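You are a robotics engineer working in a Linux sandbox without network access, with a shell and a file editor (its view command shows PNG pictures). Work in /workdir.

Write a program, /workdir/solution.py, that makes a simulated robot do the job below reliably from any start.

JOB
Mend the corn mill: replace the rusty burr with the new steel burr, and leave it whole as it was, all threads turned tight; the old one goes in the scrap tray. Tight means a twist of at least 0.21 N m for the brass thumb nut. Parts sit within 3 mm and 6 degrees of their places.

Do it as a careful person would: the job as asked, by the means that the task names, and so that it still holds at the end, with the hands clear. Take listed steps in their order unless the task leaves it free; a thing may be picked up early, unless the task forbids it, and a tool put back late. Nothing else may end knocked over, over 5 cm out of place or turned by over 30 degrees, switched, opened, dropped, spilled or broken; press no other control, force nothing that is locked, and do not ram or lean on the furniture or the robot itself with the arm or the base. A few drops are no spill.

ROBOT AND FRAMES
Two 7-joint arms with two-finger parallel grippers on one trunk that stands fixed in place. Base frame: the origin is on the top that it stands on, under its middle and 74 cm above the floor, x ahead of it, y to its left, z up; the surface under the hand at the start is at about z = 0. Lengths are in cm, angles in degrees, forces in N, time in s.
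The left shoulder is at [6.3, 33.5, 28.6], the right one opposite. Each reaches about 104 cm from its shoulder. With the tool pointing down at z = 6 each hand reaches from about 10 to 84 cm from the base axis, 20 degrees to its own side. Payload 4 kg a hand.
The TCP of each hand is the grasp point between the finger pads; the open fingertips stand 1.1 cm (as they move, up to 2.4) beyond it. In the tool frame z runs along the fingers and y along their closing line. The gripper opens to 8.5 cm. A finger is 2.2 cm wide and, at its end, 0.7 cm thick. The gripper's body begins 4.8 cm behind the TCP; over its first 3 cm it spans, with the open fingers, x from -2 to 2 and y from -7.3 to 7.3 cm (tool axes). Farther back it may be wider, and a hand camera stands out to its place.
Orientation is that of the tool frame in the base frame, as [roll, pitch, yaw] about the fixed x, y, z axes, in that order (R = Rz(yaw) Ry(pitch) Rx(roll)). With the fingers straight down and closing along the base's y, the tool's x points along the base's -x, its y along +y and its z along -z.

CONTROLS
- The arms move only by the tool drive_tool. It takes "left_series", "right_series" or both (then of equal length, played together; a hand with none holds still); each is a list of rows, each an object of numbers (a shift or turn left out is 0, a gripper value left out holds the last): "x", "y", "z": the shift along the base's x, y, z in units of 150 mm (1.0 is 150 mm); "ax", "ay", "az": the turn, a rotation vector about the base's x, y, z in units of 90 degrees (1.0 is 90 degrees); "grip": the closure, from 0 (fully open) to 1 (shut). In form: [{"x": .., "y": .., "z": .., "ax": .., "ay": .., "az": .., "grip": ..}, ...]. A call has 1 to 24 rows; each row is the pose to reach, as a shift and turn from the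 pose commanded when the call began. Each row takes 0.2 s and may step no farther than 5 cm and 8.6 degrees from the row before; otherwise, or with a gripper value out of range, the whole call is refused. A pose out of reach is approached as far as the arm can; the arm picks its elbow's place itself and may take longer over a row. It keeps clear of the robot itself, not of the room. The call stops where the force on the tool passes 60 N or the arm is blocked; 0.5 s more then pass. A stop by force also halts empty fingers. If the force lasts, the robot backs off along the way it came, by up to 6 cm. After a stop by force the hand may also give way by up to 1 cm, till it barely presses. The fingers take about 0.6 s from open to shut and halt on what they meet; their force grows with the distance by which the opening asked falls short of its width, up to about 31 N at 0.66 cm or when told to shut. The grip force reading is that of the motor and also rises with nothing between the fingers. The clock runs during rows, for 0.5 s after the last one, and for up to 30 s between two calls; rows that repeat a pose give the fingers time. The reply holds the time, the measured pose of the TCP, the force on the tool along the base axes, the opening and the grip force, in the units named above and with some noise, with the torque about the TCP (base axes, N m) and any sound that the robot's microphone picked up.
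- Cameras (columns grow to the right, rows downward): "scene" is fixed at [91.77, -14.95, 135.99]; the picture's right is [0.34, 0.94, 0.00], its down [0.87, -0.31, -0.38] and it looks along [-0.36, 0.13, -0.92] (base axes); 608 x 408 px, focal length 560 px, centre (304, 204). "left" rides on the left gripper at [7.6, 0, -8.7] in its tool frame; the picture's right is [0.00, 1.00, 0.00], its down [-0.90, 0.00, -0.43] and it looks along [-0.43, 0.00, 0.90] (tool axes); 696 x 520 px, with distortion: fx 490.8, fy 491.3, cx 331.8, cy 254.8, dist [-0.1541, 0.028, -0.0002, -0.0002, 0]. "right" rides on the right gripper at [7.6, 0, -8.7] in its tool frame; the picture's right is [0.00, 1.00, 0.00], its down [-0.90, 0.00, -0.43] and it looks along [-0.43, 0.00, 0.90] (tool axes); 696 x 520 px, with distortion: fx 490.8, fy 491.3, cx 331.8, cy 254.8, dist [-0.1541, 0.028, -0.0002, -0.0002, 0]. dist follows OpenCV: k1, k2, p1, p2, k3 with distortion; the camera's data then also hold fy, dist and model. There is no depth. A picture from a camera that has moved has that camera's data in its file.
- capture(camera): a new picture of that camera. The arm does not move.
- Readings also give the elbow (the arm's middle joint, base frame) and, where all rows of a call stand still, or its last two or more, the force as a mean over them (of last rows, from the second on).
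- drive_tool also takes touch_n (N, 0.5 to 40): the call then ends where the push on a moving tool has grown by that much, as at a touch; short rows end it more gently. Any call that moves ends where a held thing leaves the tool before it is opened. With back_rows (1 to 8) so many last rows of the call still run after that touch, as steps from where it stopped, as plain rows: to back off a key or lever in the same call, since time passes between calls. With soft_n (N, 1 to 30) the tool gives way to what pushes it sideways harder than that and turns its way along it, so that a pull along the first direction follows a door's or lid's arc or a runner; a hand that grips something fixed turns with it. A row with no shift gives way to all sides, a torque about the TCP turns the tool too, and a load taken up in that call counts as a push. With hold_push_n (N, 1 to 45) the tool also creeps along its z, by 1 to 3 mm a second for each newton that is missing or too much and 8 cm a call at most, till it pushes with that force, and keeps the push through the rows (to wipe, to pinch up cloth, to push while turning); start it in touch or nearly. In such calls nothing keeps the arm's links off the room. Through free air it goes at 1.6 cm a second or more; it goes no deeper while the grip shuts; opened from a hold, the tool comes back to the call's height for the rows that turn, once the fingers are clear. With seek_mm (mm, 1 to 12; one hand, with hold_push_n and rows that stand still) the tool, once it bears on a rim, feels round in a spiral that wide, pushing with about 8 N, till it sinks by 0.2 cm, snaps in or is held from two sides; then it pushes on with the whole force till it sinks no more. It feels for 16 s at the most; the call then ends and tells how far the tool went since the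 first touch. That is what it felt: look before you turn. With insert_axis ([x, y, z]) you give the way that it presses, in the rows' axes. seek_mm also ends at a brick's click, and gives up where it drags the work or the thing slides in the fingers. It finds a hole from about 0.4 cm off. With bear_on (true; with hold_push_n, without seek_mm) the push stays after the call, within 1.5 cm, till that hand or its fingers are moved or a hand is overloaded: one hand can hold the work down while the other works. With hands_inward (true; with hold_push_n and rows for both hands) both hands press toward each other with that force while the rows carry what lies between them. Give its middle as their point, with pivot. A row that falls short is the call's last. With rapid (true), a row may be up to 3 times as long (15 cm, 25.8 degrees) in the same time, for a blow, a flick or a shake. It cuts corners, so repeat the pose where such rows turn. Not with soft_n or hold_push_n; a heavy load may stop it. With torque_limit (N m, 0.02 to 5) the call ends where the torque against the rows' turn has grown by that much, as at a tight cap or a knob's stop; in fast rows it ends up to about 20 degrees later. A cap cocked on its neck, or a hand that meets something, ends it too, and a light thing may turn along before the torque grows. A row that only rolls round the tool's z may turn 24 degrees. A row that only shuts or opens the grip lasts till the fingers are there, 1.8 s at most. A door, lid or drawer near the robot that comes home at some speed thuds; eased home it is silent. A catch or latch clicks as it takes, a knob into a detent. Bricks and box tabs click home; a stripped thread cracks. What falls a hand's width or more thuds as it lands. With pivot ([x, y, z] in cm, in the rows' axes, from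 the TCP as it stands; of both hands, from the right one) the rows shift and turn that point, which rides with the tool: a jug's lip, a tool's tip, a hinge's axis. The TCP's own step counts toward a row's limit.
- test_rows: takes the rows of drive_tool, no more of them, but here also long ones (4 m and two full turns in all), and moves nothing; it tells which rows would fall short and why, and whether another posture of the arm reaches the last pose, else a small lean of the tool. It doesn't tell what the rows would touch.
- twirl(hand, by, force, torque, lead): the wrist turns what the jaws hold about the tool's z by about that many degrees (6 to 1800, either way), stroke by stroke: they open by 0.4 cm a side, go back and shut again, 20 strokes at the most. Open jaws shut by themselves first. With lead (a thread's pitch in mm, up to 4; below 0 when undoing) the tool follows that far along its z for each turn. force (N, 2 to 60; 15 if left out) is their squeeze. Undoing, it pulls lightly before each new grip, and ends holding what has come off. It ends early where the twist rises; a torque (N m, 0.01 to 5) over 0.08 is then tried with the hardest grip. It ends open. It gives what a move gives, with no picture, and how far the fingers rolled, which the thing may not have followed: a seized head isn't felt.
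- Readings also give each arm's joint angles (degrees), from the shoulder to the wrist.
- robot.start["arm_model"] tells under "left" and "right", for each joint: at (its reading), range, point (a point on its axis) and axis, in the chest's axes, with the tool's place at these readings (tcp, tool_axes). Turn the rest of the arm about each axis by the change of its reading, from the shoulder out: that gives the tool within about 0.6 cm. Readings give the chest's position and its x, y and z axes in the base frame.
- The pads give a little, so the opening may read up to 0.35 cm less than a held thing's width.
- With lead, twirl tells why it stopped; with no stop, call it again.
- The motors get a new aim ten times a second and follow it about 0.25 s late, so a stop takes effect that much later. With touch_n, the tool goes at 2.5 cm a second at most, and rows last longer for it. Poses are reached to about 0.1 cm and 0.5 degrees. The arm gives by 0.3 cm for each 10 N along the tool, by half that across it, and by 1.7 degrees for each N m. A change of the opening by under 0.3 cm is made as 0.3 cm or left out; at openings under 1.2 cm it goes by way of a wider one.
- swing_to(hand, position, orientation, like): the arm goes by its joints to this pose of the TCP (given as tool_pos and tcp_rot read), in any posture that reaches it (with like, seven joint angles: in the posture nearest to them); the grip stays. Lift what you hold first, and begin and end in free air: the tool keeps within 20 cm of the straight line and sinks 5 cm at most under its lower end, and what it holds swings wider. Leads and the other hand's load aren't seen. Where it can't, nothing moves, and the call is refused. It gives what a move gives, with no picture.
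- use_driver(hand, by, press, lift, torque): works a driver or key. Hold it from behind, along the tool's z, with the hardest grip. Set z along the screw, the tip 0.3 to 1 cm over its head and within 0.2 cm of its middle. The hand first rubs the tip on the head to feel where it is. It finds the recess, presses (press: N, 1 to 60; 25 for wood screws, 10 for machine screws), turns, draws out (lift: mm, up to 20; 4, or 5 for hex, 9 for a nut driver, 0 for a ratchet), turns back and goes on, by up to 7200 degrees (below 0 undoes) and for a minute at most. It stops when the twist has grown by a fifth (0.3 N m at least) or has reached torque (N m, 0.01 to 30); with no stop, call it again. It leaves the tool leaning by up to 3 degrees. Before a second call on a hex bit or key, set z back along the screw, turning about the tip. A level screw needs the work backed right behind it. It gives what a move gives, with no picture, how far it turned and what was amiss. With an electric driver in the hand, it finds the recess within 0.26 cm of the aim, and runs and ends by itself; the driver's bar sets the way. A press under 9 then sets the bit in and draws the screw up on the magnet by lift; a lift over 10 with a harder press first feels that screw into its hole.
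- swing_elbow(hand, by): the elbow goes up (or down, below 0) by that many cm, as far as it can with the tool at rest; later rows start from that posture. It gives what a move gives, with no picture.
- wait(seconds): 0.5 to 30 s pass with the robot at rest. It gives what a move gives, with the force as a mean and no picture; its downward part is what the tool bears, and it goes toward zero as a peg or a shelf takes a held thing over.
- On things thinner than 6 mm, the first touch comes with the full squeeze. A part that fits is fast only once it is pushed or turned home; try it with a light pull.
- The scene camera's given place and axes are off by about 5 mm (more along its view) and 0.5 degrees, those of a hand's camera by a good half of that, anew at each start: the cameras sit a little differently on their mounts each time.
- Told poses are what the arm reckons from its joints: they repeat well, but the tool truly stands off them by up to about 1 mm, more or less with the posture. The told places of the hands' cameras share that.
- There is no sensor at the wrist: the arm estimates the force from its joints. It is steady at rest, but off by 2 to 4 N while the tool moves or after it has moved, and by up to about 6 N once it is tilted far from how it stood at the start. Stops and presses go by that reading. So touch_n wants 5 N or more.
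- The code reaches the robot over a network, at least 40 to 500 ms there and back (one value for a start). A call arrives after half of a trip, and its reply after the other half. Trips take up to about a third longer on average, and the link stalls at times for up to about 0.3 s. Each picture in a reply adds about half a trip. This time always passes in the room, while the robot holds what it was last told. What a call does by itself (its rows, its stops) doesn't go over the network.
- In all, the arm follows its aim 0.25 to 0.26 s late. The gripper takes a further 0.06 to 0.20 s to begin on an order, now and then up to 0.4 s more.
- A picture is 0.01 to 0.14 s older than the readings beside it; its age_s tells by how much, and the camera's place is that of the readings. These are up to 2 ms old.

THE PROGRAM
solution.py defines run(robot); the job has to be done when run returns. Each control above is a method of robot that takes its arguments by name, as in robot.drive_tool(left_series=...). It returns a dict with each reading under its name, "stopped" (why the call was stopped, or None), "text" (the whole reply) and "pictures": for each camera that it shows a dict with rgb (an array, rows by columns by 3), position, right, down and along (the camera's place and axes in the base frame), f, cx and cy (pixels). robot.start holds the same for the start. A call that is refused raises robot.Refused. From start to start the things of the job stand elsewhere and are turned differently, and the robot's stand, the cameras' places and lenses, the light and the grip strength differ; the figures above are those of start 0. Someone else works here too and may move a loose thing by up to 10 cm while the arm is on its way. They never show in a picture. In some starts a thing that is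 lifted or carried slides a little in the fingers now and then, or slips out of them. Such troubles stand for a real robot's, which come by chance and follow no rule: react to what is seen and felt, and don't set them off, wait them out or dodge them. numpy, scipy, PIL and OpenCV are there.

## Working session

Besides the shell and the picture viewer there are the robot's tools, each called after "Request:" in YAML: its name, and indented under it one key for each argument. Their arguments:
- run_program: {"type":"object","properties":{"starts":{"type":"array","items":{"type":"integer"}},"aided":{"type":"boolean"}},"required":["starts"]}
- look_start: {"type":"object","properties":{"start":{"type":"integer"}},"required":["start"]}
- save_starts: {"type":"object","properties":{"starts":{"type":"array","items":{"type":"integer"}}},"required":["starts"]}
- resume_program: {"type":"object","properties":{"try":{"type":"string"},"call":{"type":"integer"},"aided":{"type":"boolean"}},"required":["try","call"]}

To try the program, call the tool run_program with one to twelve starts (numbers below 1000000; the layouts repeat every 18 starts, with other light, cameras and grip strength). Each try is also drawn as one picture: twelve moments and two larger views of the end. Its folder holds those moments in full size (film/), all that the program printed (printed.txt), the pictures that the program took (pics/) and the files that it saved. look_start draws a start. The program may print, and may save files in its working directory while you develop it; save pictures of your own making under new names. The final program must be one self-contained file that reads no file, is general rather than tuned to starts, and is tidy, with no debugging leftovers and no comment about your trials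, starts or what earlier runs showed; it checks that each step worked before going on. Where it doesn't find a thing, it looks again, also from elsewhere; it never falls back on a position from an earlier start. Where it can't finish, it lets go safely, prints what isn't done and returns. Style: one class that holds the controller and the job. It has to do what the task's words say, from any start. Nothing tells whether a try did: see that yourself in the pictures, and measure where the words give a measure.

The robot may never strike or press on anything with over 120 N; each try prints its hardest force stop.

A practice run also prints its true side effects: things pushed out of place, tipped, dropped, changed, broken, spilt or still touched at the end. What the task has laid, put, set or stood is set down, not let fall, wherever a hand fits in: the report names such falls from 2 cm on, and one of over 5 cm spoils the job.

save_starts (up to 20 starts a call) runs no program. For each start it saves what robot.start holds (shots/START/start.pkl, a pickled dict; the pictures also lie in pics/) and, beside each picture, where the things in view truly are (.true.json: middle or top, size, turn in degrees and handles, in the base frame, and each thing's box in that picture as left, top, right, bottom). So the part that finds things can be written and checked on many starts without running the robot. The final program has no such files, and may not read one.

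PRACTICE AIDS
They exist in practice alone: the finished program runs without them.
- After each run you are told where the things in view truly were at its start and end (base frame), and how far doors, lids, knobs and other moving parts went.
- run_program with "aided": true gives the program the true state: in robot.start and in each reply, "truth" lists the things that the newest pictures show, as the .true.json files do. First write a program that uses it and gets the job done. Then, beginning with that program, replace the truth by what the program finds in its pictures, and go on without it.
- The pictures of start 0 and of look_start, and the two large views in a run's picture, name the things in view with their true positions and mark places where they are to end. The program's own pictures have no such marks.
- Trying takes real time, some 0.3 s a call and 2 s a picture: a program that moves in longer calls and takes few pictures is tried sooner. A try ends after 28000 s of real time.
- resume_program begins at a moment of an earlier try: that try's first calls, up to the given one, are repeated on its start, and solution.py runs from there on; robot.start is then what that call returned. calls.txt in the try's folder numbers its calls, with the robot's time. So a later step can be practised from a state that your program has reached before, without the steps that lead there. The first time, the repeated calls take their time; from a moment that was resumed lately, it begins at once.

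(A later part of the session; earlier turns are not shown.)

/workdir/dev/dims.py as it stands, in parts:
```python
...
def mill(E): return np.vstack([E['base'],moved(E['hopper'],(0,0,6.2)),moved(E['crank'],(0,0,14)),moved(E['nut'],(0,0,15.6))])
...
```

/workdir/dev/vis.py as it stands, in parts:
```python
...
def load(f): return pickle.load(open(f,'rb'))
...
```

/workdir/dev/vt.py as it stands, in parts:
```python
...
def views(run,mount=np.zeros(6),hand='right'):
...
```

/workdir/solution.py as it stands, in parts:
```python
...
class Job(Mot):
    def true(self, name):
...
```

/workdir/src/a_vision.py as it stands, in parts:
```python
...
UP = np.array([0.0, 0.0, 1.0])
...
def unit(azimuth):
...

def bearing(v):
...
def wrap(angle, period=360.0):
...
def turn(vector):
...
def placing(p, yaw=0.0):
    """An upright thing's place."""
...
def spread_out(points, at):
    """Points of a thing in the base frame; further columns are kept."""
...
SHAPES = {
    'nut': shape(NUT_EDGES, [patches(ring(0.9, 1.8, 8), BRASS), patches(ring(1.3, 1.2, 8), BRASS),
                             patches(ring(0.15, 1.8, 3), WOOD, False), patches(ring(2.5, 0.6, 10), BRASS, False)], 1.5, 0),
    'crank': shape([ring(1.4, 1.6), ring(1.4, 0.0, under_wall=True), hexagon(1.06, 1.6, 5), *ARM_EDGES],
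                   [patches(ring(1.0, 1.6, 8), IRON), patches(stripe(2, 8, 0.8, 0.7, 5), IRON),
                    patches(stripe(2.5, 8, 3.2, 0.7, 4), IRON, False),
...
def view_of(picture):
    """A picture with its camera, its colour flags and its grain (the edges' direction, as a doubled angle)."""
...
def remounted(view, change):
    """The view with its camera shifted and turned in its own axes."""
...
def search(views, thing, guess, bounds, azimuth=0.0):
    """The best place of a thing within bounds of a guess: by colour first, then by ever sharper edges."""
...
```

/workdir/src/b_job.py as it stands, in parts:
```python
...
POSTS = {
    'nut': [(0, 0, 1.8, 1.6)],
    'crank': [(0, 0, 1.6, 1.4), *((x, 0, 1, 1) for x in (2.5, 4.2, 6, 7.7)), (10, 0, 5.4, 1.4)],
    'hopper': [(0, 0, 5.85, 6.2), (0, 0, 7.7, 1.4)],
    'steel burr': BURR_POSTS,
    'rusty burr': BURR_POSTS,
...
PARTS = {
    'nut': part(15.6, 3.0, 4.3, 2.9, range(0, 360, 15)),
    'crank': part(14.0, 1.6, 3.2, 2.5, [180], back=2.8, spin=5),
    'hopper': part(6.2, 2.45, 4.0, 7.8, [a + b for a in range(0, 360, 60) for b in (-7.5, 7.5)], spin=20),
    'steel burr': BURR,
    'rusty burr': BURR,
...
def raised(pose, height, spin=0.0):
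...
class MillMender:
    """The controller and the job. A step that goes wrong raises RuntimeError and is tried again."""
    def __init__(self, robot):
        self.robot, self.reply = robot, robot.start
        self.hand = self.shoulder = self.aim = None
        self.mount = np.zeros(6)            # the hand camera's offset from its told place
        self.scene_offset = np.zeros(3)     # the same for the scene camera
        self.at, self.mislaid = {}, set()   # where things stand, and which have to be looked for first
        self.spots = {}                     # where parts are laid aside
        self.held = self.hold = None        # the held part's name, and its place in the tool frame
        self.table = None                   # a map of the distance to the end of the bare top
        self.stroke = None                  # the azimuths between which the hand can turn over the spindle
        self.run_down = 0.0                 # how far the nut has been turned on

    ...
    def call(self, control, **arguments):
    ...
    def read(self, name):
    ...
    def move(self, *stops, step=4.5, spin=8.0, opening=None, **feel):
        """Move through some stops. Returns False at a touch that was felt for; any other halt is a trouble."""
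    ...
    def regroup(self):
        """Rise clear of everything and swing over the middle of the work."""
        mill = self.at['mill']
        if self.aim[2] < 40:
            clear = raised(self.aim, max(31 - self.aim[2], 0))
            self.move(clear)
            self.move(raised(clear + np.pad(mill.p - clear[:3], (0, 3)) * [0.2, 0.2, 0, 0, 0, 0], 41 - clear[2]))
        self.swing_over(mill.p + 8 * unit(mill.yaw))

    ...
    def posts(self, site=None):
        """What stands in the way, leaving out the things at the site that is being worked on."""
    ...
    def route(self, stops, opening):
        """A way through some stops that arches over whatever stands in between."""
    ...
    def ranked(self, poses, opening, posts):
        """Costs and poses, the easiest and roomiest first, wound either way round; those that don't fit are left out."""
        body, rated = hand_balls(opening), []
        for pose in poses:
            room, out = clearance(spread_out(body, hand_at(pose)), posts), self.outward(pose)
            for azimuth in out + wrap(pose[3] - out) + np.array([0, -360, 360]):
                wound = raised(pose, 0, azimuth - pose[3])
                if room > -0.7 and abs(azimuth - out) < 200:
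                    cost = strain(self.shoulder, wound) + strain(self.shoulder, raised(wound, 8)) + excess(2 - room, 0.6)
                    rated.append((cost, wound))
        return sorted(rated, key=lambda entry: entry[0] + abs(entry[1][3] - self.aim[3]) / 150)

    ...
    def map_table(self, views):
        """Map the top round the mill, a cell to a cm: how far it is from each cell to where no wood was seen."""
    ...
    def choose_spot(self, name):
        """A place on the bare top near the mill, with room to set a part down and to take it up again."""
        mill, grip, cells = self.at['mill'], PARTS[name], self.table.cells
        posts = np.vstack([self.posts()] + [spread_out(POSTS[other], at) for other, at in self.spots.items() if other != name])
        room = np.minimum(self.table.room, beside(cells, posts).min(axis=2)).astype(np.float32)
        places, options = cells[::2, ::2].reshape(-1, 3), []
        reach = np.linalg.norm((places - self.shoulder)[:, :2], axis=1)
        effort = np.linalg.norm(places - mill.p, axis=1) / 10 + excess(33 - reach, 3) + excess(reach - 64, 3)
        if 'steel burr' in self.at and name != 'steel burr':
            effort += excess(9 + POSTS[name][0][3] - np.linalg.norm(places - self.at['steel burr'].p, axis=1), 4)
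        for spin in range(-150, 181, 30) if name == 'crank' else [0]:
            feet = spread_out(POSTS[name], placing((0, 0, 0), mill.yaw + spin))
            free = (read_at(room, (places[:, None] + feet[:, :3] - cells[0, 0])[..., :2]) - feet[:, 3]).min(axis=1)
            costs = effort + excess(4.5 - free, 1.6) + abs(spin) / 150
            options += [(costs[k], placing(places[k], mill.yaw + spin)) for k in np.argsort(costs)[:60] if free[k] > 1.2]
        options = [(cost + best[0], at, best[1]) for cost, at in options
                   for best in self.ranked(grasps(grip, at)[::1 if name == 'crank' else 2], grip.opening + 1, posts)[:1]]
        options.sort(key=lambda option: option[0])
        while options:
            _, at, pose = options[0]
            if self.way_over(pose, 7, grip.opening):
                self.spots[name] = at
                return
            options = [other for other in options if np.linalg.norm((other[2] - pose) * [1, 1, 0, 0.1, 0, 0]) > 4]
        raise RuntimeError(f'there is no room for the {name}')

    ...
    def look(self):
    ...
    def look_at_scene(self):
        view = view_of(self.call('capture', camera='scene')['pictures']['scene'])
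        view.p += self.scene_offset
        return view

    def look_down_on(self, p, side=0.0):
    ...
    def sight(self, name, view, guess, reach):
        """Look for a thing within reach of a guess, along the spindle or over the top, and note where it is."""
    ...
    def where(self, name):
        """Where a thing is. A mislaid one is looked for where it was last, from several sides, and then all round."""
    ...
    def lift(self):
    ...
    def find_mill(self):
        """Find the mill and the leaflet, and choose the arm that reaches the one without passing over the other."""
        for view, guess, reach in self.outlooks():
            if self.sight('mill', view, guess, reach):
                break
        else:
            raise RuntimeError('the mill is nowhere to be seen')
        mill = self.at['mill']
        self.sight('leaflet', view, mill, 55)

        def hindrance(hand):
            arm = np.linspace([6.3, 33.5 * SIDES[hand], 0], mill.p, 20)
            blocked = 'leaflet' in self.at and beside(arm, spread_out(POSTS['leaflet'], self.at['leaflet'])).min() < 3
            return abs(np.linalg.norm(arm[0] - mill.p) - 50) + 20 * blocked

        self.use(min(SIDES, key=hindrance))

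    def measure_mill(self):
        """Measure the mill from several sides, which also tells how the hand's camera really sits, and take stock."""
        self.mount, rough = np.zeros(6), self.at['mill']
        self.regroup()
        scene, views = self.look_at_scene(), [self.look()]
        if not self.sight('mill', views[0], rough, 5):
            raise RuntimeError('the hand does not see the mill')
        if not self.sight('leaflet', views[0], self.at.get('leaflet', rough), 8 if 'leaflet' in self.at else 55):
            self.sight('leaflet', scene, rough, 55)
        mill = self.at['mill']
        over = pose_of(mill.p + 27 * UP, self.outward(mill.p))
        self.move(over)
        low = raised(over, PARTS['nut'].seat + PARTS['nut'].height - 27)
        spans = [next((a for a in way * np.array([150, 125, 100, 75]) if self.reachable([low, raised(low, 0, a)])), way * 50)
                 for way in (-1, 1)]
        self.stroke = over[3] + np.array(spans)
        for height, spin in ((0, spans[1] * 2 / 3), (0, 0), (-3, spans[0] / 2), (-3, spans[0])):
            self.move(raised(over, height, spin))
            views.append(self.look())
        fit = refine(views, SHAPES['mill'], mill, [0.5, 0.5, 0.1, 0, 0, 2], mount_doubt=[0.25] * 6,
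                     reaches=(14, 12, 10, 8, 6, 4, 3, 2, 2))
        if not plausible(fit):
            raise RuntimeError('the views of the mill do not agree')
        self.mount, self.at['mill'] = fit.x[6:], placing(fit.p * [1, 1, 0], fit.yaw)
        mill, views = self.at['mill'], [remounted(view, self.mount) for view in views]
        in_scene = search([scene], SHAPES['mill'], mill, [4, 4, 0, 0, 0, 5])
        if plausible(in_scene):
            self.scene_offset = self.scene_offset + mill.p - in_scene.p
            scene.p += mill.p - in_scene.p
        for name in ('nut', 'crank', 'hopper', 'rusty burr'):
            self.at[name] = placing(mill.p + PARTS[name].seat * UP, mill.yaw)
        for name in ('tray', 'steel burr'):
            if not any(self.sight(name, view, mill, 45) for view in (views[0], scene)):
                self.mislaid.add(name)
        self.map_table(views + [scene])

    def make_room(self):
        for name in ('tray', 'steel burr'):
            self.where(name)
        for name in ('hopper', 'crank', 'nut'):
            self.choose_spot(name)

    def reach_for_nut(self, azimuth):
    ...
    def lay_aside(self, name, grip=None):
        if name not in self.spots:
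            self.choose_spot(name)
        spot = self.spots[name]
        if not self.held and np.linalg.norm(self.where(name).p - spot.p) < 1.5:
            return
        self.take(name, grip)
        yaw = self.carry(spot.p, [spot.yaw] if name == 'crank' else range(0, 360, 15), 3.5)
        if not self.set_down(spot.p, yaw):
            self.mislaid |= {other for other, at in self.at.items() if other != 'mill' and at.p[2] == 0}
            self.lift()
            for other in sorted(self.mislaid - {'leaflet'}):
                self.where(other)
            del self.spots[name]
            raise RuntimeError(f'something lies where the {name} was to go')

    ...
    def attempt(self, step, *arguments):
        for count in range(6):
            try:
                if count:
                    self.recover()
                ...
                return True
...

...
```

```bash
cd /workdir && python - <<'E'
s=open('src/b_job.py').read()
def rep(a,b):
    global s
    assert s.count(a)==1,(s.count(a),a); s=s.replace(a,b)
rep("""        self.scene_offset = np.zeros(3)     # the same for the scene camera
""","""        self.first_sight = None             # the view in which the mill was found, and its place in that view
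""")
rep("""            clear = raised(self.aim, max(31 - self.aim[2], 0))
            self.move(clear)
            self.move(raised(clear + np.pad(mill.p - clear[:3], (0, 3)) * [0.2, 0.2, 0, 0, 0, 0], 41 - clear[2]))
""","""            nearer = np.array([*(0.75 * self.aim[:2] + 0.25 * mill.p[:2]), 41, *self.aim[3:]])
            self.move(*self.route([nearer], self.read('gripper_width')))
""")
rep("if room > -0.7 and abs(azimuth - out) < 200:","if room > -0.7 and abs(azimuth - out) < 200 and abs(azimuth - self.aim[3]) < 350:")
rep("""        view = view_of(self.call('capture', camera='scene')['pictures']['scene'])
        view.p += self.scene_offset
        return view
""","""        return view_of(self.call('capture', camera='scene')['pictures']['scene'])
""")
rep("""        self.sight('leaflet', view, mill, 55)

""","""        self.first_sight = view, mill.p
        self.sight('leaflet', view, mill, 55)

""")
rep("""        scene, views = self.look_at_scene(), [self.look()]
""","""        views = [self.look()]
""")
rep("""            self.sight('leaflet', scene, rough, 55)
""","""            self.sight('leaflet', self.look_at_scene(), rough, 55)
""")
rep("""        in_scene = search([scene], SHAPES['mill'], mill, [4, 4, 0, 0, 0, 5])
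        if plausible(in_scene):
            self.scene_offset = self.scene_offset + mill.p - in_scene.p
            scene.p += mill.p - in_scene.p
""","""        first_view, first_place = self.first_sight
        views.append(remounted(first_view, np.pad((mill.p - first_place) @ first_view.R, (0, 3))))
""")
rep("for view in (views[0], scene)):","for view in (views[0], views[-1])):")
rep("self.map_table(views + [scene])","self.map_table(views)")
rep("""            self.mislaid |= {other for other, at in self.at.items() if other != 'mill' and at.p[2] == 0}
            self.lift()
            for other in sorted(self.mislaid - {'leaflet'}):
                self.where(other)
            del self.spots[name]
""","""            self.spots[f'whatever lies at {spot.p.round()}'] = self.spots.pop(name)
""")
rep("""        posts = np.vstack([self.posts()] + [spread_out(POSTS[other], at) for other, at in self.spots.items() if other != name])
""","""        posts = np.vstack([self.posts()] + [spread_out(POSTS[other], at) for other, at in self.spots.items()])
""")
rep("""            self.spots[f'whatever lies at {spot.p.round()}'] = self.spots.pop(name)
""","""            self.table.room[np.linalg.norm(self.table.cells - spot.p, axis=2) < 5 + POSTS[name][0][3]] = 0
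            del self.spots[name]
""")
rep("""        for name in ('hopper', 'crank', 'nut'):
            self.choose_spot(name)
""","""        self.spots = {}
        for name in ('hopper', 'crank', 'nut'):
            self.choose_spot(name)
""")
rep("for count in range(6):","for count in range(8):")
open('src/b_job.py','w').write(s)
E
cat > dev/wrap.py <<'E'


# ======== development only: log of calls, pictures and fits ========
import pickle as _pk, time as _tm, sys as _sys
_N={'nut':'brass thumb nut','crank':'mill crank','hopper':'mill hopper','rusty burr':'rusty burr','steel burr':'steel burr','tray':'scrap','leaflet':'leaflet','mill':'mill hopper'}
def _true(truth,name):
    T={t['name']:t for t in truth or []}
    if _N[name] not in T: return None
    t=T[_N[name]]; yaw=t['yaw']
    if name=='tray': return placing(np.array(t['top'])*[1,1,0],yaw)
    c=np.array(t['centre'],float)
    if name=='leaflet': return placing(c*[1,1,0]-9.65*unit(yaw+90),yaw)
    if name=='mill': return placing(c*[1,1,0],yaw)
    if name=='crank':
        s=np.radians(t['tilt']); c=c-(4.9*np.cos(s)+2.7*np.sin(s))*unit(yaw)-[0,0,2.7*np.cos(s)-4.9*np.sin(s)]
    else: c[2]-={'nut':0.9,'hopper':3.85}.get(name,1.1)
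    a=placing(c,yaw); a.tilt=t['tilt']; return a
_TR=open('trace.txt','w'); _S=SimpleNamespace(job=None,truth=None)
def _say(*a): print(*a,file=_TR,flush=True)
def _stack():
    f=_sys._getframe(2); o=[]; name=''
    while f:
        if f.f_locals.get('self') is _S.job and f.f_code.co_name not in('call','attempt','run','<genexpr>','<listcomp>','look'):
            o.append(f.f_code.co_name); name=name or (f.f_locals.get('name') if f.f_code.co_name not in('use',) else '') or ''
        f=f.f_back
    return '.'.join(o[::-1])+(':'+name.replace(' ','_') if name else '')
def _r(v,n=2): return ' '.join(f'{x:.{n}f}' for x in v)
class _Log:
    def __init__(self, robot):
        self._r=robot; self.Refused,self.start,self._n,self._f=robot.Refused,robot.start,0,open('log.pkl','wb')
        self._rec('start',{},robot.start,'start')
    def _rec(self,name,k,rep,tag):
        pics={c:dict(p,rgb=cv2.imencode('.png',np.ascontiguousarray(p['rgb']),[cv2.IMWRITE_PNG_COMPRESSION,1])[1].tobytes()) for c,p in rep.get('pictures',{}).items()}
        if pics: _S.truth=rep.get('truth')
        _pk.dump(dict(n=self._n,name=name,args=k,tag=tag,cpu=_tm.process_time(),wall=_tm.time(),rep=dict(rep,pictures=pics),mount=None if _S.job is None else _S.job.mount),self._f); self._f.flush()
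    def __getattr__(self,name):
        def f(**k):
            tag=_stack()
            try: rep=getattr(self._r,name)(**k)
            except self.Refused as e:
                _say(self._n,tag,name,'REFUSED',e); raise
            if name!='test_rows': self._n+=1
            self._rec(name,k,rep,tag); h=_S.job.hand or 'right'
            if name=='test_rows':
                if 'every row' not in rep['text']: _say('    test',tag,rep['text'][:200])
            elif 't' in rep:
                e=rep[h+'_tcp_rot']; extra=[x for x in rep['text'][rep['text'].find('chest axes'):].split('\n')[1:] if not x.startswith('stopped')]
                _say(f"{self._n} t{rep['t']:.0f} {tag} {'' if name=='drive_tool' else name} [{_r(rep[h+'_tool_pos'])} | {e[2]:.0f} {-e[1]:.1f} {wrap(e[0]-180):.1f}] F{_r(rep[h+'_force'],0)} Mz{rep[h+'_moment'][2]} w{rep[h+'_gripper_width']} J{_r(rep[h+'_joint angles'],0)} e{rep[h+'_elbow'][2]:.0f} {(rep['stopped'] or '')[:110]} {extra or ''}")
            else: _say(self._n,'PIC',tag)
            return rep
        return f
_plausible=plausible
def plausible(fit):
    L=_sys._getframe(1).f_locals; name=L.get('name') if _sys._getframe(1).f_code.co_name=='sight' else _S.job.held or 'mill'
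    if not getattr(fit,'said',0):
        fit.said=1; t=_true(_S.truth,name); per=SHAPES[name].period
        _say(f"      fit {name} [{_r(fit.p)}] yaw {fit.yaw:.1f} tilt {fit.tilt:.1f} e{fit.edges:.2f} c{fit.colours:.2f}"+('' if _plausible(fit) else ' NO')+(f" ERR {_r(fit.p-t.p)} yaw {wrap(fit.yaw-t.yaw,per) if per else 0:.1f} true tilt {t.tilt}" if t else '')+(' mount '+_r(fit.x[6:]) if fit.x[6:].any() else ''))
    return _plausible(fit)
_print=print
def print(*a,**k):
    if 'file' not in k: _print('!!!',*a,file=_TR,flush=True); _print(f"t{_S.job.reply['t']:.0f}",end=' ')
    _print(*a,**k)
_choose=MillMender.choose_spot
def _choose2(self,name):
    _choose(self,name); _say('   SPOT',name,_r(self.spots[name].p,0),round(self.spots[name].yaw))
MillMender.choose_spot=_choose2
def _after(job): pass
def run(robot):
    _S.job=J=MillMender(_Log(robot)); J.run(); _after(J); print(f'cpu {_tm.process_time():.0f}')
E
cat > dev/build.sh <<'E'
#!/bin/sh
cd /workdir
if [ "$1" = final ]; then cat src/a_vision.py src/b_job.py > solution.py; else shift; cat src/a_vision.py src/b_job.py dev/wrap.py "$@" > solution.py; fi
python -m py_compile solution.py && rm -rf __pycache__
E
cat > dev/dry.py <<'E'
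"""dry run with a fake robot and fake fits, to catch python errors and see the plans"""
import sys,pickle,json,numpy as np,time,os
from scipy.spatial.transform import Rotation
s=int(sys.argv[1]); os.makedirs(f'/tmp/dry{s}',exist_ok=True); os.chdir(f'/tmp/dry{s}'); G={}; exec(compile(open('/workdir/solution.py').read(),'solution.py','exec'),G)
globals().update({k:v for k,v in G.items() if k not in('print','run','__builtins__')})
st0=pickle.load(open(f'/workdir/shots/{s}/start.pkl','rb')); T=[]
for c in ['left','right','scene']: T+=json.load(open(f'/workdir/shots/{s}/pics/000_{c}.true.json'))['things']
W={n:_true(T,n) for n in _N}; M=W['mill']
if W['leaflet'] is None: W['leaflet']=placing([-12,M.p[1],0],90)
for n in('nut','crank','hopper','rusty burr'): W[n]=placing(M.p+PARTS[n].seat*UP,M.yaw)
W['steel burr'].p[2]=0
class R:
    class Refused(Exception): pass
    def __init__(self):
        self.start=st0; self.st={k:v for k,v in st0.items() if k not in('pictures','truth')}; self.st['pictures']={}; self.held=None; self.turned=0
    def hand(self,h): return SimpleNamespace(p=np.array(self.st[h+'_tool_pos'],float),R=Rotation.from_euler('xyz',self.st[h+'_tcp_rot'],degrees=True).as_matrix())
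    def drive_tool(self,**k):
        self.st['stopped']=None
        for h in('left','right'):
            rows=k.get(h+'_series')
            if not rows: continue
            assert len(rows)<=24; json.dumps(k)
            V=np.array([[r.get(a,0) for a in('x','y','z','ax','ay','az')] for r in [{}]+rows]); d=np.diff(V,axis=0)
            assert np.linalg.norm(d[:,:3],axis=1).max()*15<=5, 'step'
            a=np.linalg.norm(d[:,3:],axis=1).max()*90
            if a>8.6 and (np.abs(d[:,3:5]).max()>1e-4 or a>24): print('turn step',a)
            H=self.hand(h); self.st[h+'_tool_pos']=list(H.p+V[-1,:3]*15)
            self.st[h+'_tcp_rot']=list(Rotation.from_matrix(turn(V[-1,3:]*90)@H.R).as_euler('xyz',degrees=True)); H=self.hand(h)
            if self.held:
                Rr=H.R@self.hold.R; W[self.held]=SimpleNamespace(p=H.p+H.R@self.hold.p,R=Rr,yaw=bearing(Rr[:,0]))
                p=W[self.held].p
                if 'touch_n' in k and V[-1,2]<0:
                    fl=(16.3 if self.held=='nut' else PARTS[self.held].seat) if np.hypot(*(p-M.p)[:2])<1 else 0.4 if np.hypot(*(p-W['tray'].p)[:2])<3 else 0
                    if p[2]<fl: self.st[h+'_tool_pos'][2]+=fl-p[2]; p[2]=fl; self.st['stopped']='touch'
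            if 'grip' in rows[-1]:
                w=8.53*(1-rows[-1]['grip'])
                if w<0.1:
                    n=min(PARTS,key=lambda n:np.linalg.norm(W[n].p+PARTS[n].height*UP-(PARTS[n].back)*unit(bearing(H.R[:,0]))-H.p)); w=PARTS[n].width
                    self.held=n; self.hold=SimpleNamespace(p=(W[n].p-H.p)@H.R,R=H.R.T@W[n].R)
                else: self.held=None
                self.st[h+'_gripper_width']=w
            self.st[h+'_joint angles']=[0]*7
        self.st['t']+=0.2*len(rows or k['left_series'])+0.8
        return dict(self.st)
    def swing_to(self,hand,position,orientation,like=None):
        json.dumps([position,orientation,like]); self.st[hand+'_tool_pos']=position; self.st[hand+'_tcp_rot']=orientation; self.st['t']+=8; return dict(self.st)
    def swing_elbow(self,**k): return dict(self.st)
    def capture(self,camera):
        p=dict(st0['pictures'][camera])
        if camera!='scene': p=dict(st0['pictures']['scene'])
        return dict(stopped=None,text='',pictures={camera:p})
    def test_rows(self,**k):
        json.dumps(k); return dict(stopped=None,text='every row',pictures={})
    def twirl(self,**k): json.dumps(k); W['nut'].p[2]=15.6; return dict(self.st,stopped='torque asked')
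def fake(views,thing,guess,*a,**k):
    n=[n for n in SHAPES if SHAPES[n] is thing][0]; w=W[n]; yaw=guess.yaw+wrap(w.yaw-guess.yaw,thing.period) if thing.period else guess.yaw
    return SimpleNamespace(p=w.p.copy(),R=turn((yaw-w.yaw)*UP)@w.R,yaw=yaw,tilt=0,x=np.zeros(12),edges=1,colours=1)
G['search']=G['refine']=fake; G['hide_fingers']=lambda *a:None
G['run'](R())
E
sh dev/build.sh dev && python dev/dry.py 2 && grep -v "fit \|PIC" /tmp/dry2/trace.txt | cut -c1-130 | head -150
```

```text
t340 The mill is mended.
t340 cpu 5
1 t2 find_mill.use  [44.27 -12.47 46.00 | 180 -0.0 0.0] F0 0 -0 Mz0.0 w8.52 J0 0 0 0 0 0 0 e68  
2 t10 measure_mill.regroup.swing_over swing_to [55.16 9.96 46.00 | 42 25.0 0.0] F0 0 -0 Mz0.0 w8.52 J0 0 0 0 0 0 0 e68  
4 t12 measure_mill.move  [49.50 4.30 27.00 | 41 -0.0 0.0] F0 0 -0 Mz0.0 w8.52 J0 0 0 0 0 0 0 e68  
5 t15 measure_mill.move  [49.50 4.30 27.00 | 141 -0.0 0.0] F0 0 -0 Mz0.0 w8.52 J0 0 0 0 0 0 0 e68  
7 t19 measure_mill.move  [49.50 4.30 27.00 | 41 -0.0 0.0] F0 0 -0 Mz0.0 w8.52 J0 0 0 0 0 0 0 e68  
9 t22 measure_mill.move  [49.50 4.30 24.00 | -34 -0.0 0.0] F0 0 -0 Mz0.0 w8.52 J0 0 0 0 0 0 0 e68  
11 t24 measure_mill.move  [49.50 4.30 24.00 | -109 -0.0 0.0] F0 0 -0 Mz0.0 w8.52 J0 0 0 0 0 0 0 e68  
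   SPOT hopper 42 -13 0 45
   SPOT crank 36 -3 0 105
   SPOT nut 54 -9 0 45
13 t25 undo_nut.reach_for_nut.reach_for.travel.move:nut  [49.50 4.30 25.50 | -109 -0.0 0.0] F0 0 -0 Mz0.0 w5.3 J0 0 0 0 0 0 0 e68 
15 t26 undo_nut.reach_for_nut.reach_for.move:nut  [49.50 4.30 21.00 | -109 -0.0 0.0] F0 0 -0 Mz0.0 w4.3 J0 0 0 0 0 0 0 e68  
17 t27 undo_nut.reach_for_nut.reach_for.move:nut  [49.50 4.30 20.50 | -109 -0.0 0.0] F0 0 -0 Mz0.0 w4.3 J0 0 0 0 0 0 0 e68  
18 t29 undo_nut.reach_for_nut.reach_for.move:nut  [49.50 4.30 18.50 | -109 -0.0 0.0] F0 0 -0 Mz0.0 w4.3 J0 0 0 0 0 0 0 e68  
19 t30 undo_nut.turn_nut.pinch.jaws:nut  [49.50 4.30 18.50 | -109 -0.0 0.0] F0 0 -0 Mz0.0 w3.0 J0 0 0 0 0 0 0 e68  
20 t33 undo_nut.turn_nut.move  [49.50 4.30 18.60 | -169 -0.0 0.0] F0 0 -0 Mz0.0 w3.0 J0 0 0 0 0 0 0 e68  
21 t34 undo_nut.turn_nut.jaws  [49.50 4.30 18.60 | -169 -0.0 0.0] F0 0 -0 Mz0.0 w3.8999999999999995 J0 0 0 0 0 0 0 e68  
22 t38 undo_nut.turn_nut.move  [49.50 4.30 18.60 | -109 -0.0 0.0] F0 0 -0 Mz0.0 w3.8999999999999995 J0 0 0 0 0 0 0 e68  
23 t39 undo_nut.turn_nut.pinch.jaws:nut  [49.50 4.30 18.60 | -109 -0.0 0.0] F0 0 -0 Mz0.0 w3.0 J0 0 0 0 0 0 0 e68  
24 t43 undo_nut.turn_nut.move  [49.50 4.30 18.71 | -169 -0.0 0.0] F0 0 -0 Mz0.0 w3.0 J0 0 0 0 0 0 0 e68  
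25 t44 undo_nut.turn_nut.jaws  [49.50 4.30 18.71 | -169 -0.0 0.0] F0 0 -0 Mz0.0 w3.8999999999999995 J0 0 0 0 0 0 0 e68  
26 t47 undo_nut.turn_nut.move  [49.50 4.30 18.71 | -109 -0.0 0.0] F0 0 -0 Mz0.0 w3.8999999999999995 J0 0 0 0 0 0 0 e68  
27 t48 undo_nut.turn_nut.pinch.jaws:nut  [49.50 4.30 18.71 | -109 -0.0 0.0] F0 0 -0 Mz0.0 w3.0 J0 0 0 0 0 0 0 e68  
28 t52 undo_nut.turn_nut.move  [49.50 4.30 18.81 | -169 -0.0 0.0] F0 0 -0 Mz0.0 w3.0 J0 0 0 0 0 0 0 e68  
29 t53 undo_nut.turn_nut.jaws  [49.50 4.30 18.81 | -169 -0.0 0.0] F0 0 -0 Mz0.0 w3.8999999999999995 J0 0 0 0 0 0 0 e68  
30 t56 undo_nut.turn_nut.move  [49.50 4.30 18.81 | -109 -0.0 0.0] F0 0 -0 Mz0.0 w3.8999999999999995 J0 0 0 0 0 0 0 e68  
31 t57 undo_nut.turn_nut.pinch.jaws:nut  [49.50 4.30 18.81 | -109 -0.0 0.0] F0 0 -0 Mz0.0 w3.0 J0 0 0 0 0 0 0 e68  
32 t61 undo_nut.turn_nut.move  [49.50 4.30 18.92 | -169 -0.0 0.0] F0 0 -0 Mz0.0 w3.0 J0 0 0 0 0 0 0 e68  
33 t62 undo_nut.turn_nut.jaws  [49.50 4.30 18.92 | -169 -0.0 0.0] F0 0 -0 Mz0.0 w3.8999999999999995 J0 0 0 0 0 0 0 e68  
34 t65 undo_nut.turn_nut.move  [49.50 4.30 18.92 | -109 -0.0 0.0] F0 0 -0 Mz0.0 w3.8999999999999995 J0 0 0 0 0 0 0 e68  
35 t66 undo_nut.turn_nut.pinch.jaws:nut  [49.50 4.30 18.92 | -109 -0.0 0.0] F0 0 -0 Mz0.0 w3.0 J0 0 0 0 0 0 0 e68  
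36 t70 undo_nut.turn_nut.move  [49.50 4.30 19.02 | -169 -0.0 0.0] F0 0 -0 Mz0.0 w3.0 J0 0 0 0 0 0 0 e68  
37 t71 undo_nut.turn_nut.jaws  [49.50 4.30 19.02 | -169 -0.0 0.0] F0 0 -0 Mz0.0 w3.8999999999999995 J0 0 0 0 0 0 0 e68  
38 t75 undo_nut.turn_nut.move  [49.50 4.30 19.02 | -109 -0.0 0.0] F0 0 -0 Mz0.0 w3.8999999999999995 J0 0 0 0 0 0 0 e68  
39 t76 undo_nut.turn_nut.pinch.jaws:nut  [49.50 4.30 19.02 | -109 -0.0 0.0] F0 0 -0 Mz0.0 w3.0 J0 0 0 0 0 0 0 e68  
40 t79 undo_nut.turn_nut.move  [49.50 4.30 19.12 | -169 -0.0 0.0] F0 0 -0 Mz0.0 w3.0 J0 0 0 0 0 0 0 e68  
41 t80 undo_nut.turn_nut.jaws  [49.50 4.30 19.12 | -169 -0.0 0.0] F0 0 -0 Mz0.0 w3.8999999999999995 J0 0 0 0 0 0 0 e68  
42 t84 undo_nut.turn_nut.move  [49.50 4.30 19.12 | -109 -0.0 0.0] F0 0 -0 Mz0.0 w3.8999999999999995 J0 0 0 0 0 0 0 e68  
43 t85 undo_nut.turn_nut.pinch.jaws:nut  [49.50 4.30 19.12 | -109 -0.0 0.0] F0 0 -0 Mz0.0 w3.0 J0 0 0 0 0 0 0 e68  
44 t89 undo_nut.turn_nut.move  [49.50 4.30 19.23 | -169 -0.0 0.0] F0 0 -0 Mz0.0 w3.0 J0 0 0 0 0 0 0 e68  
45 t90 undo_nut.turn_nut.jaws  [49.50 4.30 19.23 | -169 -0.0 0.0] F0 0 -0 Mz0.0 w3.8999999999999995 J0 0 0 0 0 0 0 e68  
46 t93 undo_nut.turn_nut.move  [49.50 4.30 19.23 | -109 -0.0 0.0] F0 0 -0 Mz0.0 w3.8999999999999995 J0 0 0 0 0 0 0 e68  
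47 t94 undo_nut.turn_nut.pinch.jaws:nut  [49.50 4.30 19.23 | -109 -0.0 0.0] F0 0 -0 Mz0.0 w3.0 J0 0 0 0 0 0 0 e68  
48 t98 undo_nut.turn_nut.move  [49.50 4.30 19.33 | -169 -0.0 0.0] F0 0 -0 Mz0.0 w3.0 J0 0 0 0 0 0 0 e68  
49 t99 undo_nut.move  [49.50 4.30 20.03 | -169 -0.0 0.0] F0 0 -0 Mz0.0 w3.0 J0 0 0 0 0 0 0 e68  
50 t100 undo_nut.lift.move  [49.50 4.30 21.80 | -169 -0.0 0.0] F0 0 -0 Mz0.0 w3.0 J0 0 0 0 0 0 0 e68  
51 t104 lay_aside.carry.travel.move:nut  [53.32 -5.64 12.97 | 88 -0.0 0.0] F0 0 -0 Mz0.0 w3.0 J0 0 0 0 0 0 0 e68  
52 t105 lay_aside.carry.travel.move:nut  [54.50 -8.70 6.40 | 56 -0.0 0.0] F0 0 -0 Mz0.0 w3.0 J0 0 0 0 0 0 0 e68  
54 t106 lay_aside.set_down.move:nut  [54.50 -8.70 5.90 | 56 -0.0 0.0] F0 0 -0 Mz0.0 w3.0 J0 0 0 0 0 0 0 e68  
55 t108 lay_aside.set_down.lower.move:nut  [54.50 -8.70 2.90 | 56 -0.0 0.0] F0 0 -0 Mz0.0 w3.0 J0 0 0 0 0 0 0 e68 touch 
56 t109 lay_aside.set_down.let_go.jaws:nut  [54.50 -8.70 2.90 | 56 -0.0 0.0] F0 0 -0 Mz0.0 w4.3 J0 0 0 0 0 0 0 e68  
57 t111 lay_aside.set_down.let_go.move:nut  [54.50 -8.70 9.90 | 56 -0.0 0.0] F0 0 -0 Mz0.0 w4.3 J0 0 0 0 0 0 0 e68  
59 t114 lay_aside.take.reach_for.travel.move:crank  [52.86 -0.59 19.02 | -47 -0.0 0.0] F0 0 -0 Mz0.0 w4.200000000000001 J0 0 0 0 0
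60 t117 lay_aside.take.reach_for.travel.move:crank  [51.48 6.28 23.50 | -135 -0.0 0.0] F0 0 -0 Mz0.0 w4.200000000000001 J0 0 0 0 0
62 t118 lay_aside.take.reach_for.move:crank  [51.48 6.28 19.00 | -135 -0.0 0.0] F0 0 -0 Mz0.0 w3.1999999999999997 J0 0 0 0 0 0 0 e
64 t119 lay_aside.take.reach_for.move:crank  [51.48 6.28 18.50 | -135 -0.0 0.0] F0 0 -0 Mz0.0 w3.1999999999999997 J0 0 0 0 0 0 0 e
65 t120 lay_aside.take.reach_for.move:crank  [51.48 6.28 16.50 | -135 -0.0 0.0] F0 0 -0 Mz0.0 w3.1999999999999997 J0 0 0 0 0 0 0 e
66 t121 lay_aside.take.pinch.jaws:crank  [51.48 6.28 16.50 | -135 -0.0 0.0] F0 0 -0 Mz0.0 w1.6 J0 0 0 0 0 0 0 e68  
68 t123 lay_aside.take.lift.move:crank  [51.48 6.28 21.40 | -135 -0.0 0.0] F0 0 -0 Mz0.0 w1.6 J0 0 0 0 0 0 0 e68  
69 t126 lay_aside.carry.travel.move:crank  [35.78 0.00 6.00 | -75 -0.0 0.0] F0 0 -0 Mz0.0 w1.6 J0 0 0 0 0 0 0 e68  
71 t127 lay_aside.set_down.move:crank  [35.78 0.00 5.50 | -75 -0.0 0.0] F0 0 -0 Mz0.0 w1.6 J0 0 0 0 0 0 0 e68  
72 t129 lay_aside.set_down.lower.move:crank  [35.78 0.00 2.50 | -75 -0.0 0.0] F0 0 -0 Mz0.0 w1.6 J0 0 0 0 0 0 0 e68 touch 
73 t130 lay_aside.set_down.let_go.jaws:crank  [35.78 0.00 2.50 | -75 -0.0 0.0] F0 0 -0 Mz0.0 w3.1999999999999997 J0 0 0 0 0 0 0 e6
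74 t131 lay_aside.set_down.let_go.move:crank  [35.78 0.00 9.50 | -75 -0.0 0.0] F0 0 -0 Mz0.0 w3.1999999999999997 J0 0 0 0 0 0 0 e6
76 t133 lay_aside.take.reach_for.travel.move:hopper  [49.50 4.30 21.00 | -68 -0.0 0.0] F0 0 -0 Mz0.0 w5.0 J0 0 0 0 0 0 0 e68  
78 t134 lay_aside.take.reach_for.move:hopper  [49.50 4.30 16.50 | -68 -0.0 0.0] F0 0 -0 Mz0.0 w4.000000000000001 J0 0 0 0 0 0 0 e6
80 t135 lay_aside.take.reach_for.move:hopper  [49.50 4.30 16.00 | -68 -0.0 0.0] F0 0 -0 Mz0.0 w4.000000000000001 J0 0 0 0 0 0 0 e6
81 t136 lay_aside.take.reach_for.move:hopper  [49.50 4.30 14.00 | -68 -0.0 0.0] F0 0 -0 Mz0.0 w4.000000000000001 J0 0 0 0 0 0 0 e6
82 t137 lay_aside.take.pinch.jaws:hopper  [49.50 4.30 14.00 | -68 -0.0 0.0] F0 0 -0 Mz0.0 w2.45 J0 0 0 0 0 0 0 e68  
84 t140 lay_aside.take.lift.move:hopper  [49.50 4.30 26.70 | -68 -0.0 0.0] F0 0 -0 Mz0.0 w2.45 J0 0 0 0 0 0 0 e68  
85 t142 lay_aside.carry.travel.move:hopper  [42.50 -12.70 11.30 | -68 -0.0 0.0] F0 0 -0 Mz0.0 w2.45 J0 0 0 0 0 0 0 e68  
87 t143 lay_aside.set_down.move:hopper  [42.50 -12.70 10.80 | -68 -0.0 0.0] F0 0 -0 Mz0.0 w2.45 J0 0 0 0 0 0 0 e68  
88 t145 lay_aside.set_down.lower.move:hopper  [42.50 -12.70 7.80 | -68 -0.0 0.0] F0 0 -0 Mz0.0 w2.45 J0 0 0 0 0 0 0 e68 touch 
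89 t146 lay_aside.set_down.let_go.jaws:hopper  [42.50 -12.70 7.80 | -68 -0.0 0.0] F0 0 -0 Mz0.0 w4.000000000000001 J0 0 0 0 0 0 0 
90 t147 lay_aside.set_down.let_go.move:hopper  [42.50 -12.70 14.80 | -68 -0.0 0.0] F0 0 -0 Mz0.0 w4.000000000000001 J0 0 0 0 0 0 0
92 t150 scrap.take.reach_for.travel.move:rusty_burr  [49.22 4.58 16.25 | -45 33.0 0.0] F0 0 -0 Mz0.0 w7.6 J0 0 0 0 0 0 0 e68  
94 t151 scrap.take.reach_for.move:rusty_burr  [49.22 4.58 11.75 | -45 33.0 0.0] F0 0 -0 Mz0.0 w6.6 J0 0 0 0 0 0 0 e68  
96 t152 scrap.take.reach_for.move:rusty_burr  [49.22 4.58 11.25 | -45 33.0 0.0] F0 0 -0 Mz0.0 w6.6 J0 0 0 0 0 0 0 e68  
97 t153 scrap.take.reach_for.move:rusty_burr  [49.22 4.58 9.25 | -45 33.0 0.0] F0 0 -0 Mz0.0 w6.6 J0 0 0 0 0 0 0 e68  
98 t154 scrap.take.pinch.jaws:rusty_burr  [49.22 4.58 9.25 | -45 33.0 0.0] F0 0 -0 Mz0.0 w5.55 J0 0 0 0 0 0 0 e68  
100 t157 scrap.take.lift.move:rusty_burr  [49.22 4.58 21.95 | -45 33.0 0.0] F0 0 -0 Mz0.0 w5.55 J0 0 0 0 0 0 0 e68  
101 t159 scrap.carry.travel.move:rusty_burr  [67.85 19.70 11.45 | 30 33.0 0.0] F0 0 -0 Mz0.0 w5.55 J0 0 0 0 0 0 0 e68  
103 t160 scrap.move:rusty_burr  [67.85 19.70 6.95 | 30 33.0 0.0] F0 0 -0 Mz0.0 w5.55 J0 0 0 0 0 0 0 e68  
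106 t161 scrap.set_down.move:rusty_burr  [67.85 19.70 6.45 | 30 33.0 0.0] F0 0 -0 Mz0.0 w5.55 J0 0 0 0 0 0 0 e68  
107 t163 scrap.set_down.lower.move:rusty_burr  [67.85 19.70 3.45 | 30 33.0 0.0] F0 0 -0 Mz0.0 w5.55 J0 0 0 0 0 0 0 e68 touch 
108 t164 scrap.set_down.let_go.jaws:rusty_burr  [67.85 19.70 3.45 | 30 33.0 0.0] F0 0 -0 Mz0.0 w6.6 J0 0 0 0 0 0 0 e68  
109 t166 scrap.set_down.let_go.move:rusty_burr  [67.85 19.70 10.45 | 30 33.0 0.0] F0 0 -0 Mz0.0 w6.6 J0 0 0 0 0 0 0 e68  
   SPOT steel burr 36 -25 0 45
111 t168 install.lay_aside.take.reach_for.travel.move:steel_burr  [40.70 13.40 9.40 | -27 -0.0 -0.0] F0 0 -0 Mz0.0 w7.6 J0 0 0 0 0
113 t169 install.lay_aside.take.reach_for.move:steel_burr  [40.70 13.40 4.90 | -27 -0.0 -0.0] F0 0 -0 Mz0.0 w6.6 J0 0 0 0 0 0 0 e6
115 t170 install.lay_aside.take.reach_for.move:steel_burr  [40.70 13.40 4.40 | -27 -0.0 -0.0] F0 0 -0 Mz0.0 w6.6 J0 0 0 0 0 0 0 e6
116 t172 install.lay_aside.take.reach_for.move:steel_burr  [40.70 13.40 2.40 | -27 -0.0 -0.0] F0 0 -0 Mz0.0 w6.6 J0 0 0 0 0 0 0 e6
117 t173 install.lay_aside.take.pinch.jaws:steel_burr  [40.70 13.40 2.40 | -27 -0.0 -0.0] F0 0 -0 Mz0.0 w5.55 J0 0 0 0 0 0 0 e68  
119 t174 install.lay_aside.take.lift.move:steel_burr  [40.70 13.40 5.40 | -27 -0.0 -0.0] F0 0 -0 Mz0.0 w5.55 J0 0 0 0 0 0 0 e68  
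120 t177 install.lay_aside.carry.travel.move:steel_burr  [36.50 -24.70 5.90 | 5 -0.0 -0.0] F0 0 -0 Mz0.0 w5.55 J0 0 0 0 0 0 0 e68 
122 t178 install.lay_aside.set_down.move:steel_burr  [36.50 -24.70 5.40 | 5 -0.0 -0.0] F0 0 -0 Mz0.0 w5.55 J0 0 0 0 0 0 0 e68  
123 t180 install.lay_aside.set_down.lower.move:steel_burr  [36.50 -24.70 2.40 | 5 -0.0 -0.0] F0 0 -0 Mz0.0 w5.55 J0 0 0 0 0 0 0 e6
124 t181 install.lay_aside.set_down.let_go.jaws:steel_burr  [36.50 -24.70 2.40 | 5 -0.0 -0.0] F0 0 -0 Mz0.0 w6.6 J0 0 0 0 0 0 0 e6
125 t182 install.lay_aside.set_down.let_go.move:steel_burr  [36.50 -24.70 9.40 | 5 -0.0 -0.0] F0 0 -0 Mz0.0 w6.6 J0 0 0 0 0 0 0 e6
127 t186 install.take.reach_for.travel.move:steel_burr  [36.60 -25.09 10.05 | 105 33.0 0.0] F0 0 -0 Mz0.0 w7.6 J0 0 0 0 0 0 0 e68 
129 t187 install.take.reach_for.move:steel_burr  [36.60 -25.09 5.55 | 105 33.0 0.0] F0 0 -0 Mz0.0 w6.6 J0 0 0 0 0 0 0 e68  
131 t188 install.take.reach_for.move:steel_burr  [36.60 -25.09 5.05 | 105 33.0 0.0] F0 0 -0 Mz0.0 w6.6 J0 0 0 0 0 0 0 e68  
132 t189 install.take.reach_for.move:steel_burr  [36.60 -25.09 3.05 | 105 33.0 0.0] F0 0 -0 Mz0.0 w6.6 J0 0 0 0 0 0 0 e68  
133 t190 install.take.pinch.jaws:steel_burr  [36.60 -25.09 3.05 | 105 33.0 0.0] F0 0 -0 Mz0.0 w5.55 J0 0 0 0 0 0 0 e68  
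135 t191 install.take.lift.move:steel_burr  [36.60 -25.09 6.05 | 105 33.0 0.0] F0 0 -0 Mz0.0 w5.55 J0 0 0 0 0 0 0 e68  
136 t194 install.carry.travel.move:steel_burr  [49.78 4.02 21.95 | 135 33.0 0.0] F0 0 -0 Mz0.0 w5.55 J0 0 0 0 0 0 0 e68  
138 t195 install.move:steel_burr  [49.78 4.02 21.35 | 135 33.0 0.0] F0 0 -0 Mz0.0 w5.55 J0 0 0 0 0 0 0 e68  
140 t196 install.move:steel_burr  [49.78 4.02 20.95 | 135 33.0 0.0] F0 0 -0 Mz0.0 w5.55 J0 0 0 0 0 0 0 e68  
141 t201 install.ease_on.home.lower.move:steel_burr  [49.78 4.02 9.25 | 135 33.0 0.0] F0 0 -0 Mz0.0 w5.55 J0 0 0 0 0 0 0 e68 touch
143 t202 install.let_go.jaws:steel_burr  [49.78 4.02 9.25 | 135 33.0 0.0] F0 0 -0 Mz0.0 w6.6 J0 0 0 0 0 0 0 e68  
144 t203 install.let_go.move:steel_burr  [49.78 4.02 16.25 | 135 33.0 0.0] F0 0 -0 Mz0.0 w6.6 J0 0 0 0 0 0 0 e68  
146 t205 install.take.reach_for.travel.move:hopper  [42.50 -12.70 14.80 | 112 0.0 0.0] F0 0 -0 Mz0.0 w5.0 J0 0 0 0 0 0 0 e68  
148 t206 install.take.reach_for.move:hopper  [42.50 -12.70 10.30 | 112 0.0 0.0] F0 0 -0 Mz0.0 w4.000000000000001 J0 0 0 0 0 0 0 e6
150 t207 install.take.reach_for.move:hopper  [42.50 -12.70 9.80 | 112 0.0 0.0] F0 0 -0 Mz0.0 w4.000000000000001 J0 0 0 0 0 0 0 e68
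151 t209 install.take.reach_for.move:hopper  [42.50 -12.70 7.80 | 112 0.0 0.0] F0 0 -0 Mz0.0 w4.000000000000001 J0 0 0 0 0 0 0 e68
152 t210 install.take.pinch.jaws:hopper  [42.50 -12.70 7.80 | 112 0.0 0.0] F0 0 -0 Mz0.0 w2.45 J0 0 0 0 0 0 0 e68  
154 t211 install.take.lift.move:hopper  [42.50 -12.70 10.80 | 112 0.0 0.0] F0 0 -0 Mz0.0 w2.45 J0 0 0 0 0 0 0 e68  
155 t213 install.carry.travel.move:hopper  [49.50 4.30 26.70 | 112 0.0 0.0] F0 0 -0 Mz0.0 w2.45 J0 0 0 0 0 0 0 e68  
157 t214 install.move:hopper  [49.50 4.30 26.10 | 112 0.0 0.0] F0 0 -0 Mz0.0 w2.45 J0 0 0 0 0 0 0 e68  
159 t215 install.move:hopper  [49.50 4.30 25.70 | 112 0.0 0.0] F0 0 -0 Mz0.0 w2.45 J0 0 0 0 0 0 0 e68  
160 t220 install.ease_on.home.lower.move:hopper  [49.50 4.30 14.00 | 112 0.0 0.0] F0 0 -0 Mz0.0 w2.45 J0 0 0 0 0 0 0 e68 touch 
162 t221 install.let_go.jaws:hopper  [49.50 4.30 14.00 | 112 0.0 0.0] F0 0 -0 Mz0.0 w4.000000000000001 J0 0 0 0 0 0 0 e68  
163 t222 install.let_go.move:hopper  [49.50 4.30 21.00 | 112 0.0 0.0] F0 0 -0 Mz0.0 w4.000000000000001 J0 0 0 0 0 0 0 e68  
165 t226 install.take.reach_for.travel.move:crank  [41.49 1.79 16.40 | 3 0.0 0.0] F0 0 -0 Mz0.0 w4.200000000000001 J0 0 0 0 0 0 0 
166 t229 install.take.reach_for.travel.move:crank  [35.78 0.00 9.50 | -75 0.0 0.0] F0 0 -0 Mz0.0 w4.200000000000001 J0 0 0 0 0 0 0
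168 t230 install.take.reach_for.move:crank  [35.78 0.00 5.00 | -75 0.0 0.0] F0 0 -0 Mz0.0 w3.1999999999999997 J0 0 0 0 0 0 0 e68  
170 t231 install.take.reach_for.move:crank  [35.78 0.00 4.50 | -75 0.0 0.0] F0 0 -0 Mz0.0 w3.1999999999999997 J0 0 0 0 0 0 0 e68  
171 t232 install.take.reach_for.move:crank  [35.78 0.00 2.50 | -75 0.0 0.0] F0 0 -0 Mz0.0 w3.1999999999999997 J0 0 0 0 0 0 0 e68  
172 t233 install.take.pinch.jaws:crank  [35.78 0.00 2.50 | -75 0.0 0.0] F0 0 -0 Mz0.0 w1.6 J0 0 0 0 0 0 0 e68  
174 t234 install.take.lift.move:crank  [35.78 0.00 5.50 | -75 0.0 0.0] F0 0 -0 Mz0.0 w1.6 J0 0 0 0 0 0 0 e68  
175 t237 install.carry.travel.move:crank  [51.48 6.28 21.40 | -135 0.0 0.0] F0 0 -0 Mz0.0 w1.6 J0 0 0 0 0 0 0 e68  
177 t238 install.move:crank  [51.48 6.28 20.80 | -135 0.0 0.0] F0 0 -0 Mz0.0 w1.6 J0 0 0 0 0 0 0 e68  
179 t239 install.move:crank  [51.48 6.28 20.40 | -135 0.0 0.0] F0 0 -0 Mz0.0 w1.6 J0 0 0 0 0 0 0 e68  
180 t242 install.ease_on.home.lower.move:crank  [51.48 6.28 16.50 | -135 0.0 0.0] F0 0 -0 Mz0.0 w1.6 J0 0 0 0 0 0 0 e68 touch 
182 t243 install.let_go.jaws:crank  [51.48 6.28 16.50 | -135 0.0 0.0] F0 0 -0 Mz0.0 w3.1999999999999997 J0 0 0 0 0 0 0 e68  
183 t244 install.let_go.move:crank  [51.48 6.28 23.50 | -135 0.0 0.0] F0 0 -0 Mz0.0 w3.1999999999999997 J0 0 0 0 0 0 0 e68  
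185 t246 run_nut_down.install.take.reach_for.travel.move:nut  [54.50 -8.70 9.90 | -105 0.0 0.0] F0 0 -0 Mz0.0 w5.3 J0 0 0 0 0 0 0 
187 t247 run_nut_down.install.take.reach_for.move:nut  [54.50 -8.70 5.40 | -105 0.0 0.0] F0 0 -0 Mz0.0 w4.3 J0 0 0 0 0 0 0 e68  
189 t248 run_nut_down.install.take.reach_for.move:nut  [54.50 -8.70 4.90 | -105 0.0 0.0] F0 0 -0 Mz0.0 w4.3 J0 0 0 0 0 0 0 e68  
190 t249 run_nut_down.install.take.reach_for.move:nut  [54.50 -8.70 2.90 | -105 0.0 0.0] F0 0 -0 Mz0.0 w4.3 J0 0 0 0 0 0 0 e68  
191 t250 run_nut_down.install.take.pinch.jaws:nut  [54.50 -8.70 2.90 | -105 0.0 0.0] F0 0 -0 Mz0.0 w3.0 J0 0 0 0 0 0 0 e68  
193 t251 run_nut_down.install.take.lift.move:nut  [54.50 -8.70 5.90 | -105 0.0 0.0] F0 0 -0 Mz0.0 w3.0 J0 0 0 0 0 0 0 e68  
194 t253 run_nut_down.install.carry.travel.move:nut  [49.50 4.30 21.80 | -75 0.0 0.0] F0 0 -0 Mz0.0 w3.0 J0 0 0 0 0 0 0 e68  
196 t254 run_nut_down.install.move:nut  [49.50 4.30 21.20 | -75 0.0 0.0] F0 0 -0 Mz0.0 w3.0 J0 0 0 0 0 0 0 e68  
198 t255 run_nut_down.install.move:nut  [49.50 4.30 20.80 | -75 0.0 0.0] F0 0 -0 Mz0.0 w3.0 J0 0 0 0 0 0 0 e68  
199 t257 run_nut_down.install.ease_on.home.lower.move:nut  [49.50 4.30 19.20 | -75 0.0 0.0] F0 0 -0 Mz0.0 w3.0 J0 0 0 0 0 0 0 e68 
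201 t258 run_nut_down.install.let_go.jaws:nut  [49.50 4.30 19.20 | -75 0.0 0.0] F0 0 -0 Mz0.0 w4.3 J0 0 0 0 0 0 0 e68  
202 t259 run_nut_down.install.let_go.move:nut  [49.50 4.30 26.20 | -75 0.0 0.0] F0 0 -0 Mz0.0 w4.3 J0 0 0 0 0 0 0 e68  
204 t263 run_nut_down.reach_for_nut.reach_for.travel.move:nut  [49.50 4.30 26.20 | 35 0.0 0.0] F0 0 -0 Mz0.0 w5.3 J0 0 0 0 0 0 0 e
205 t266 run_nut_down.reach_for_nut.reach_for.travel.move:nut  [49.50 4.30 26.20 | 144 0.0 0.0] F0 0 -0 Mz0.0 w5.3 J0 0 0 0 0 0 0 
```

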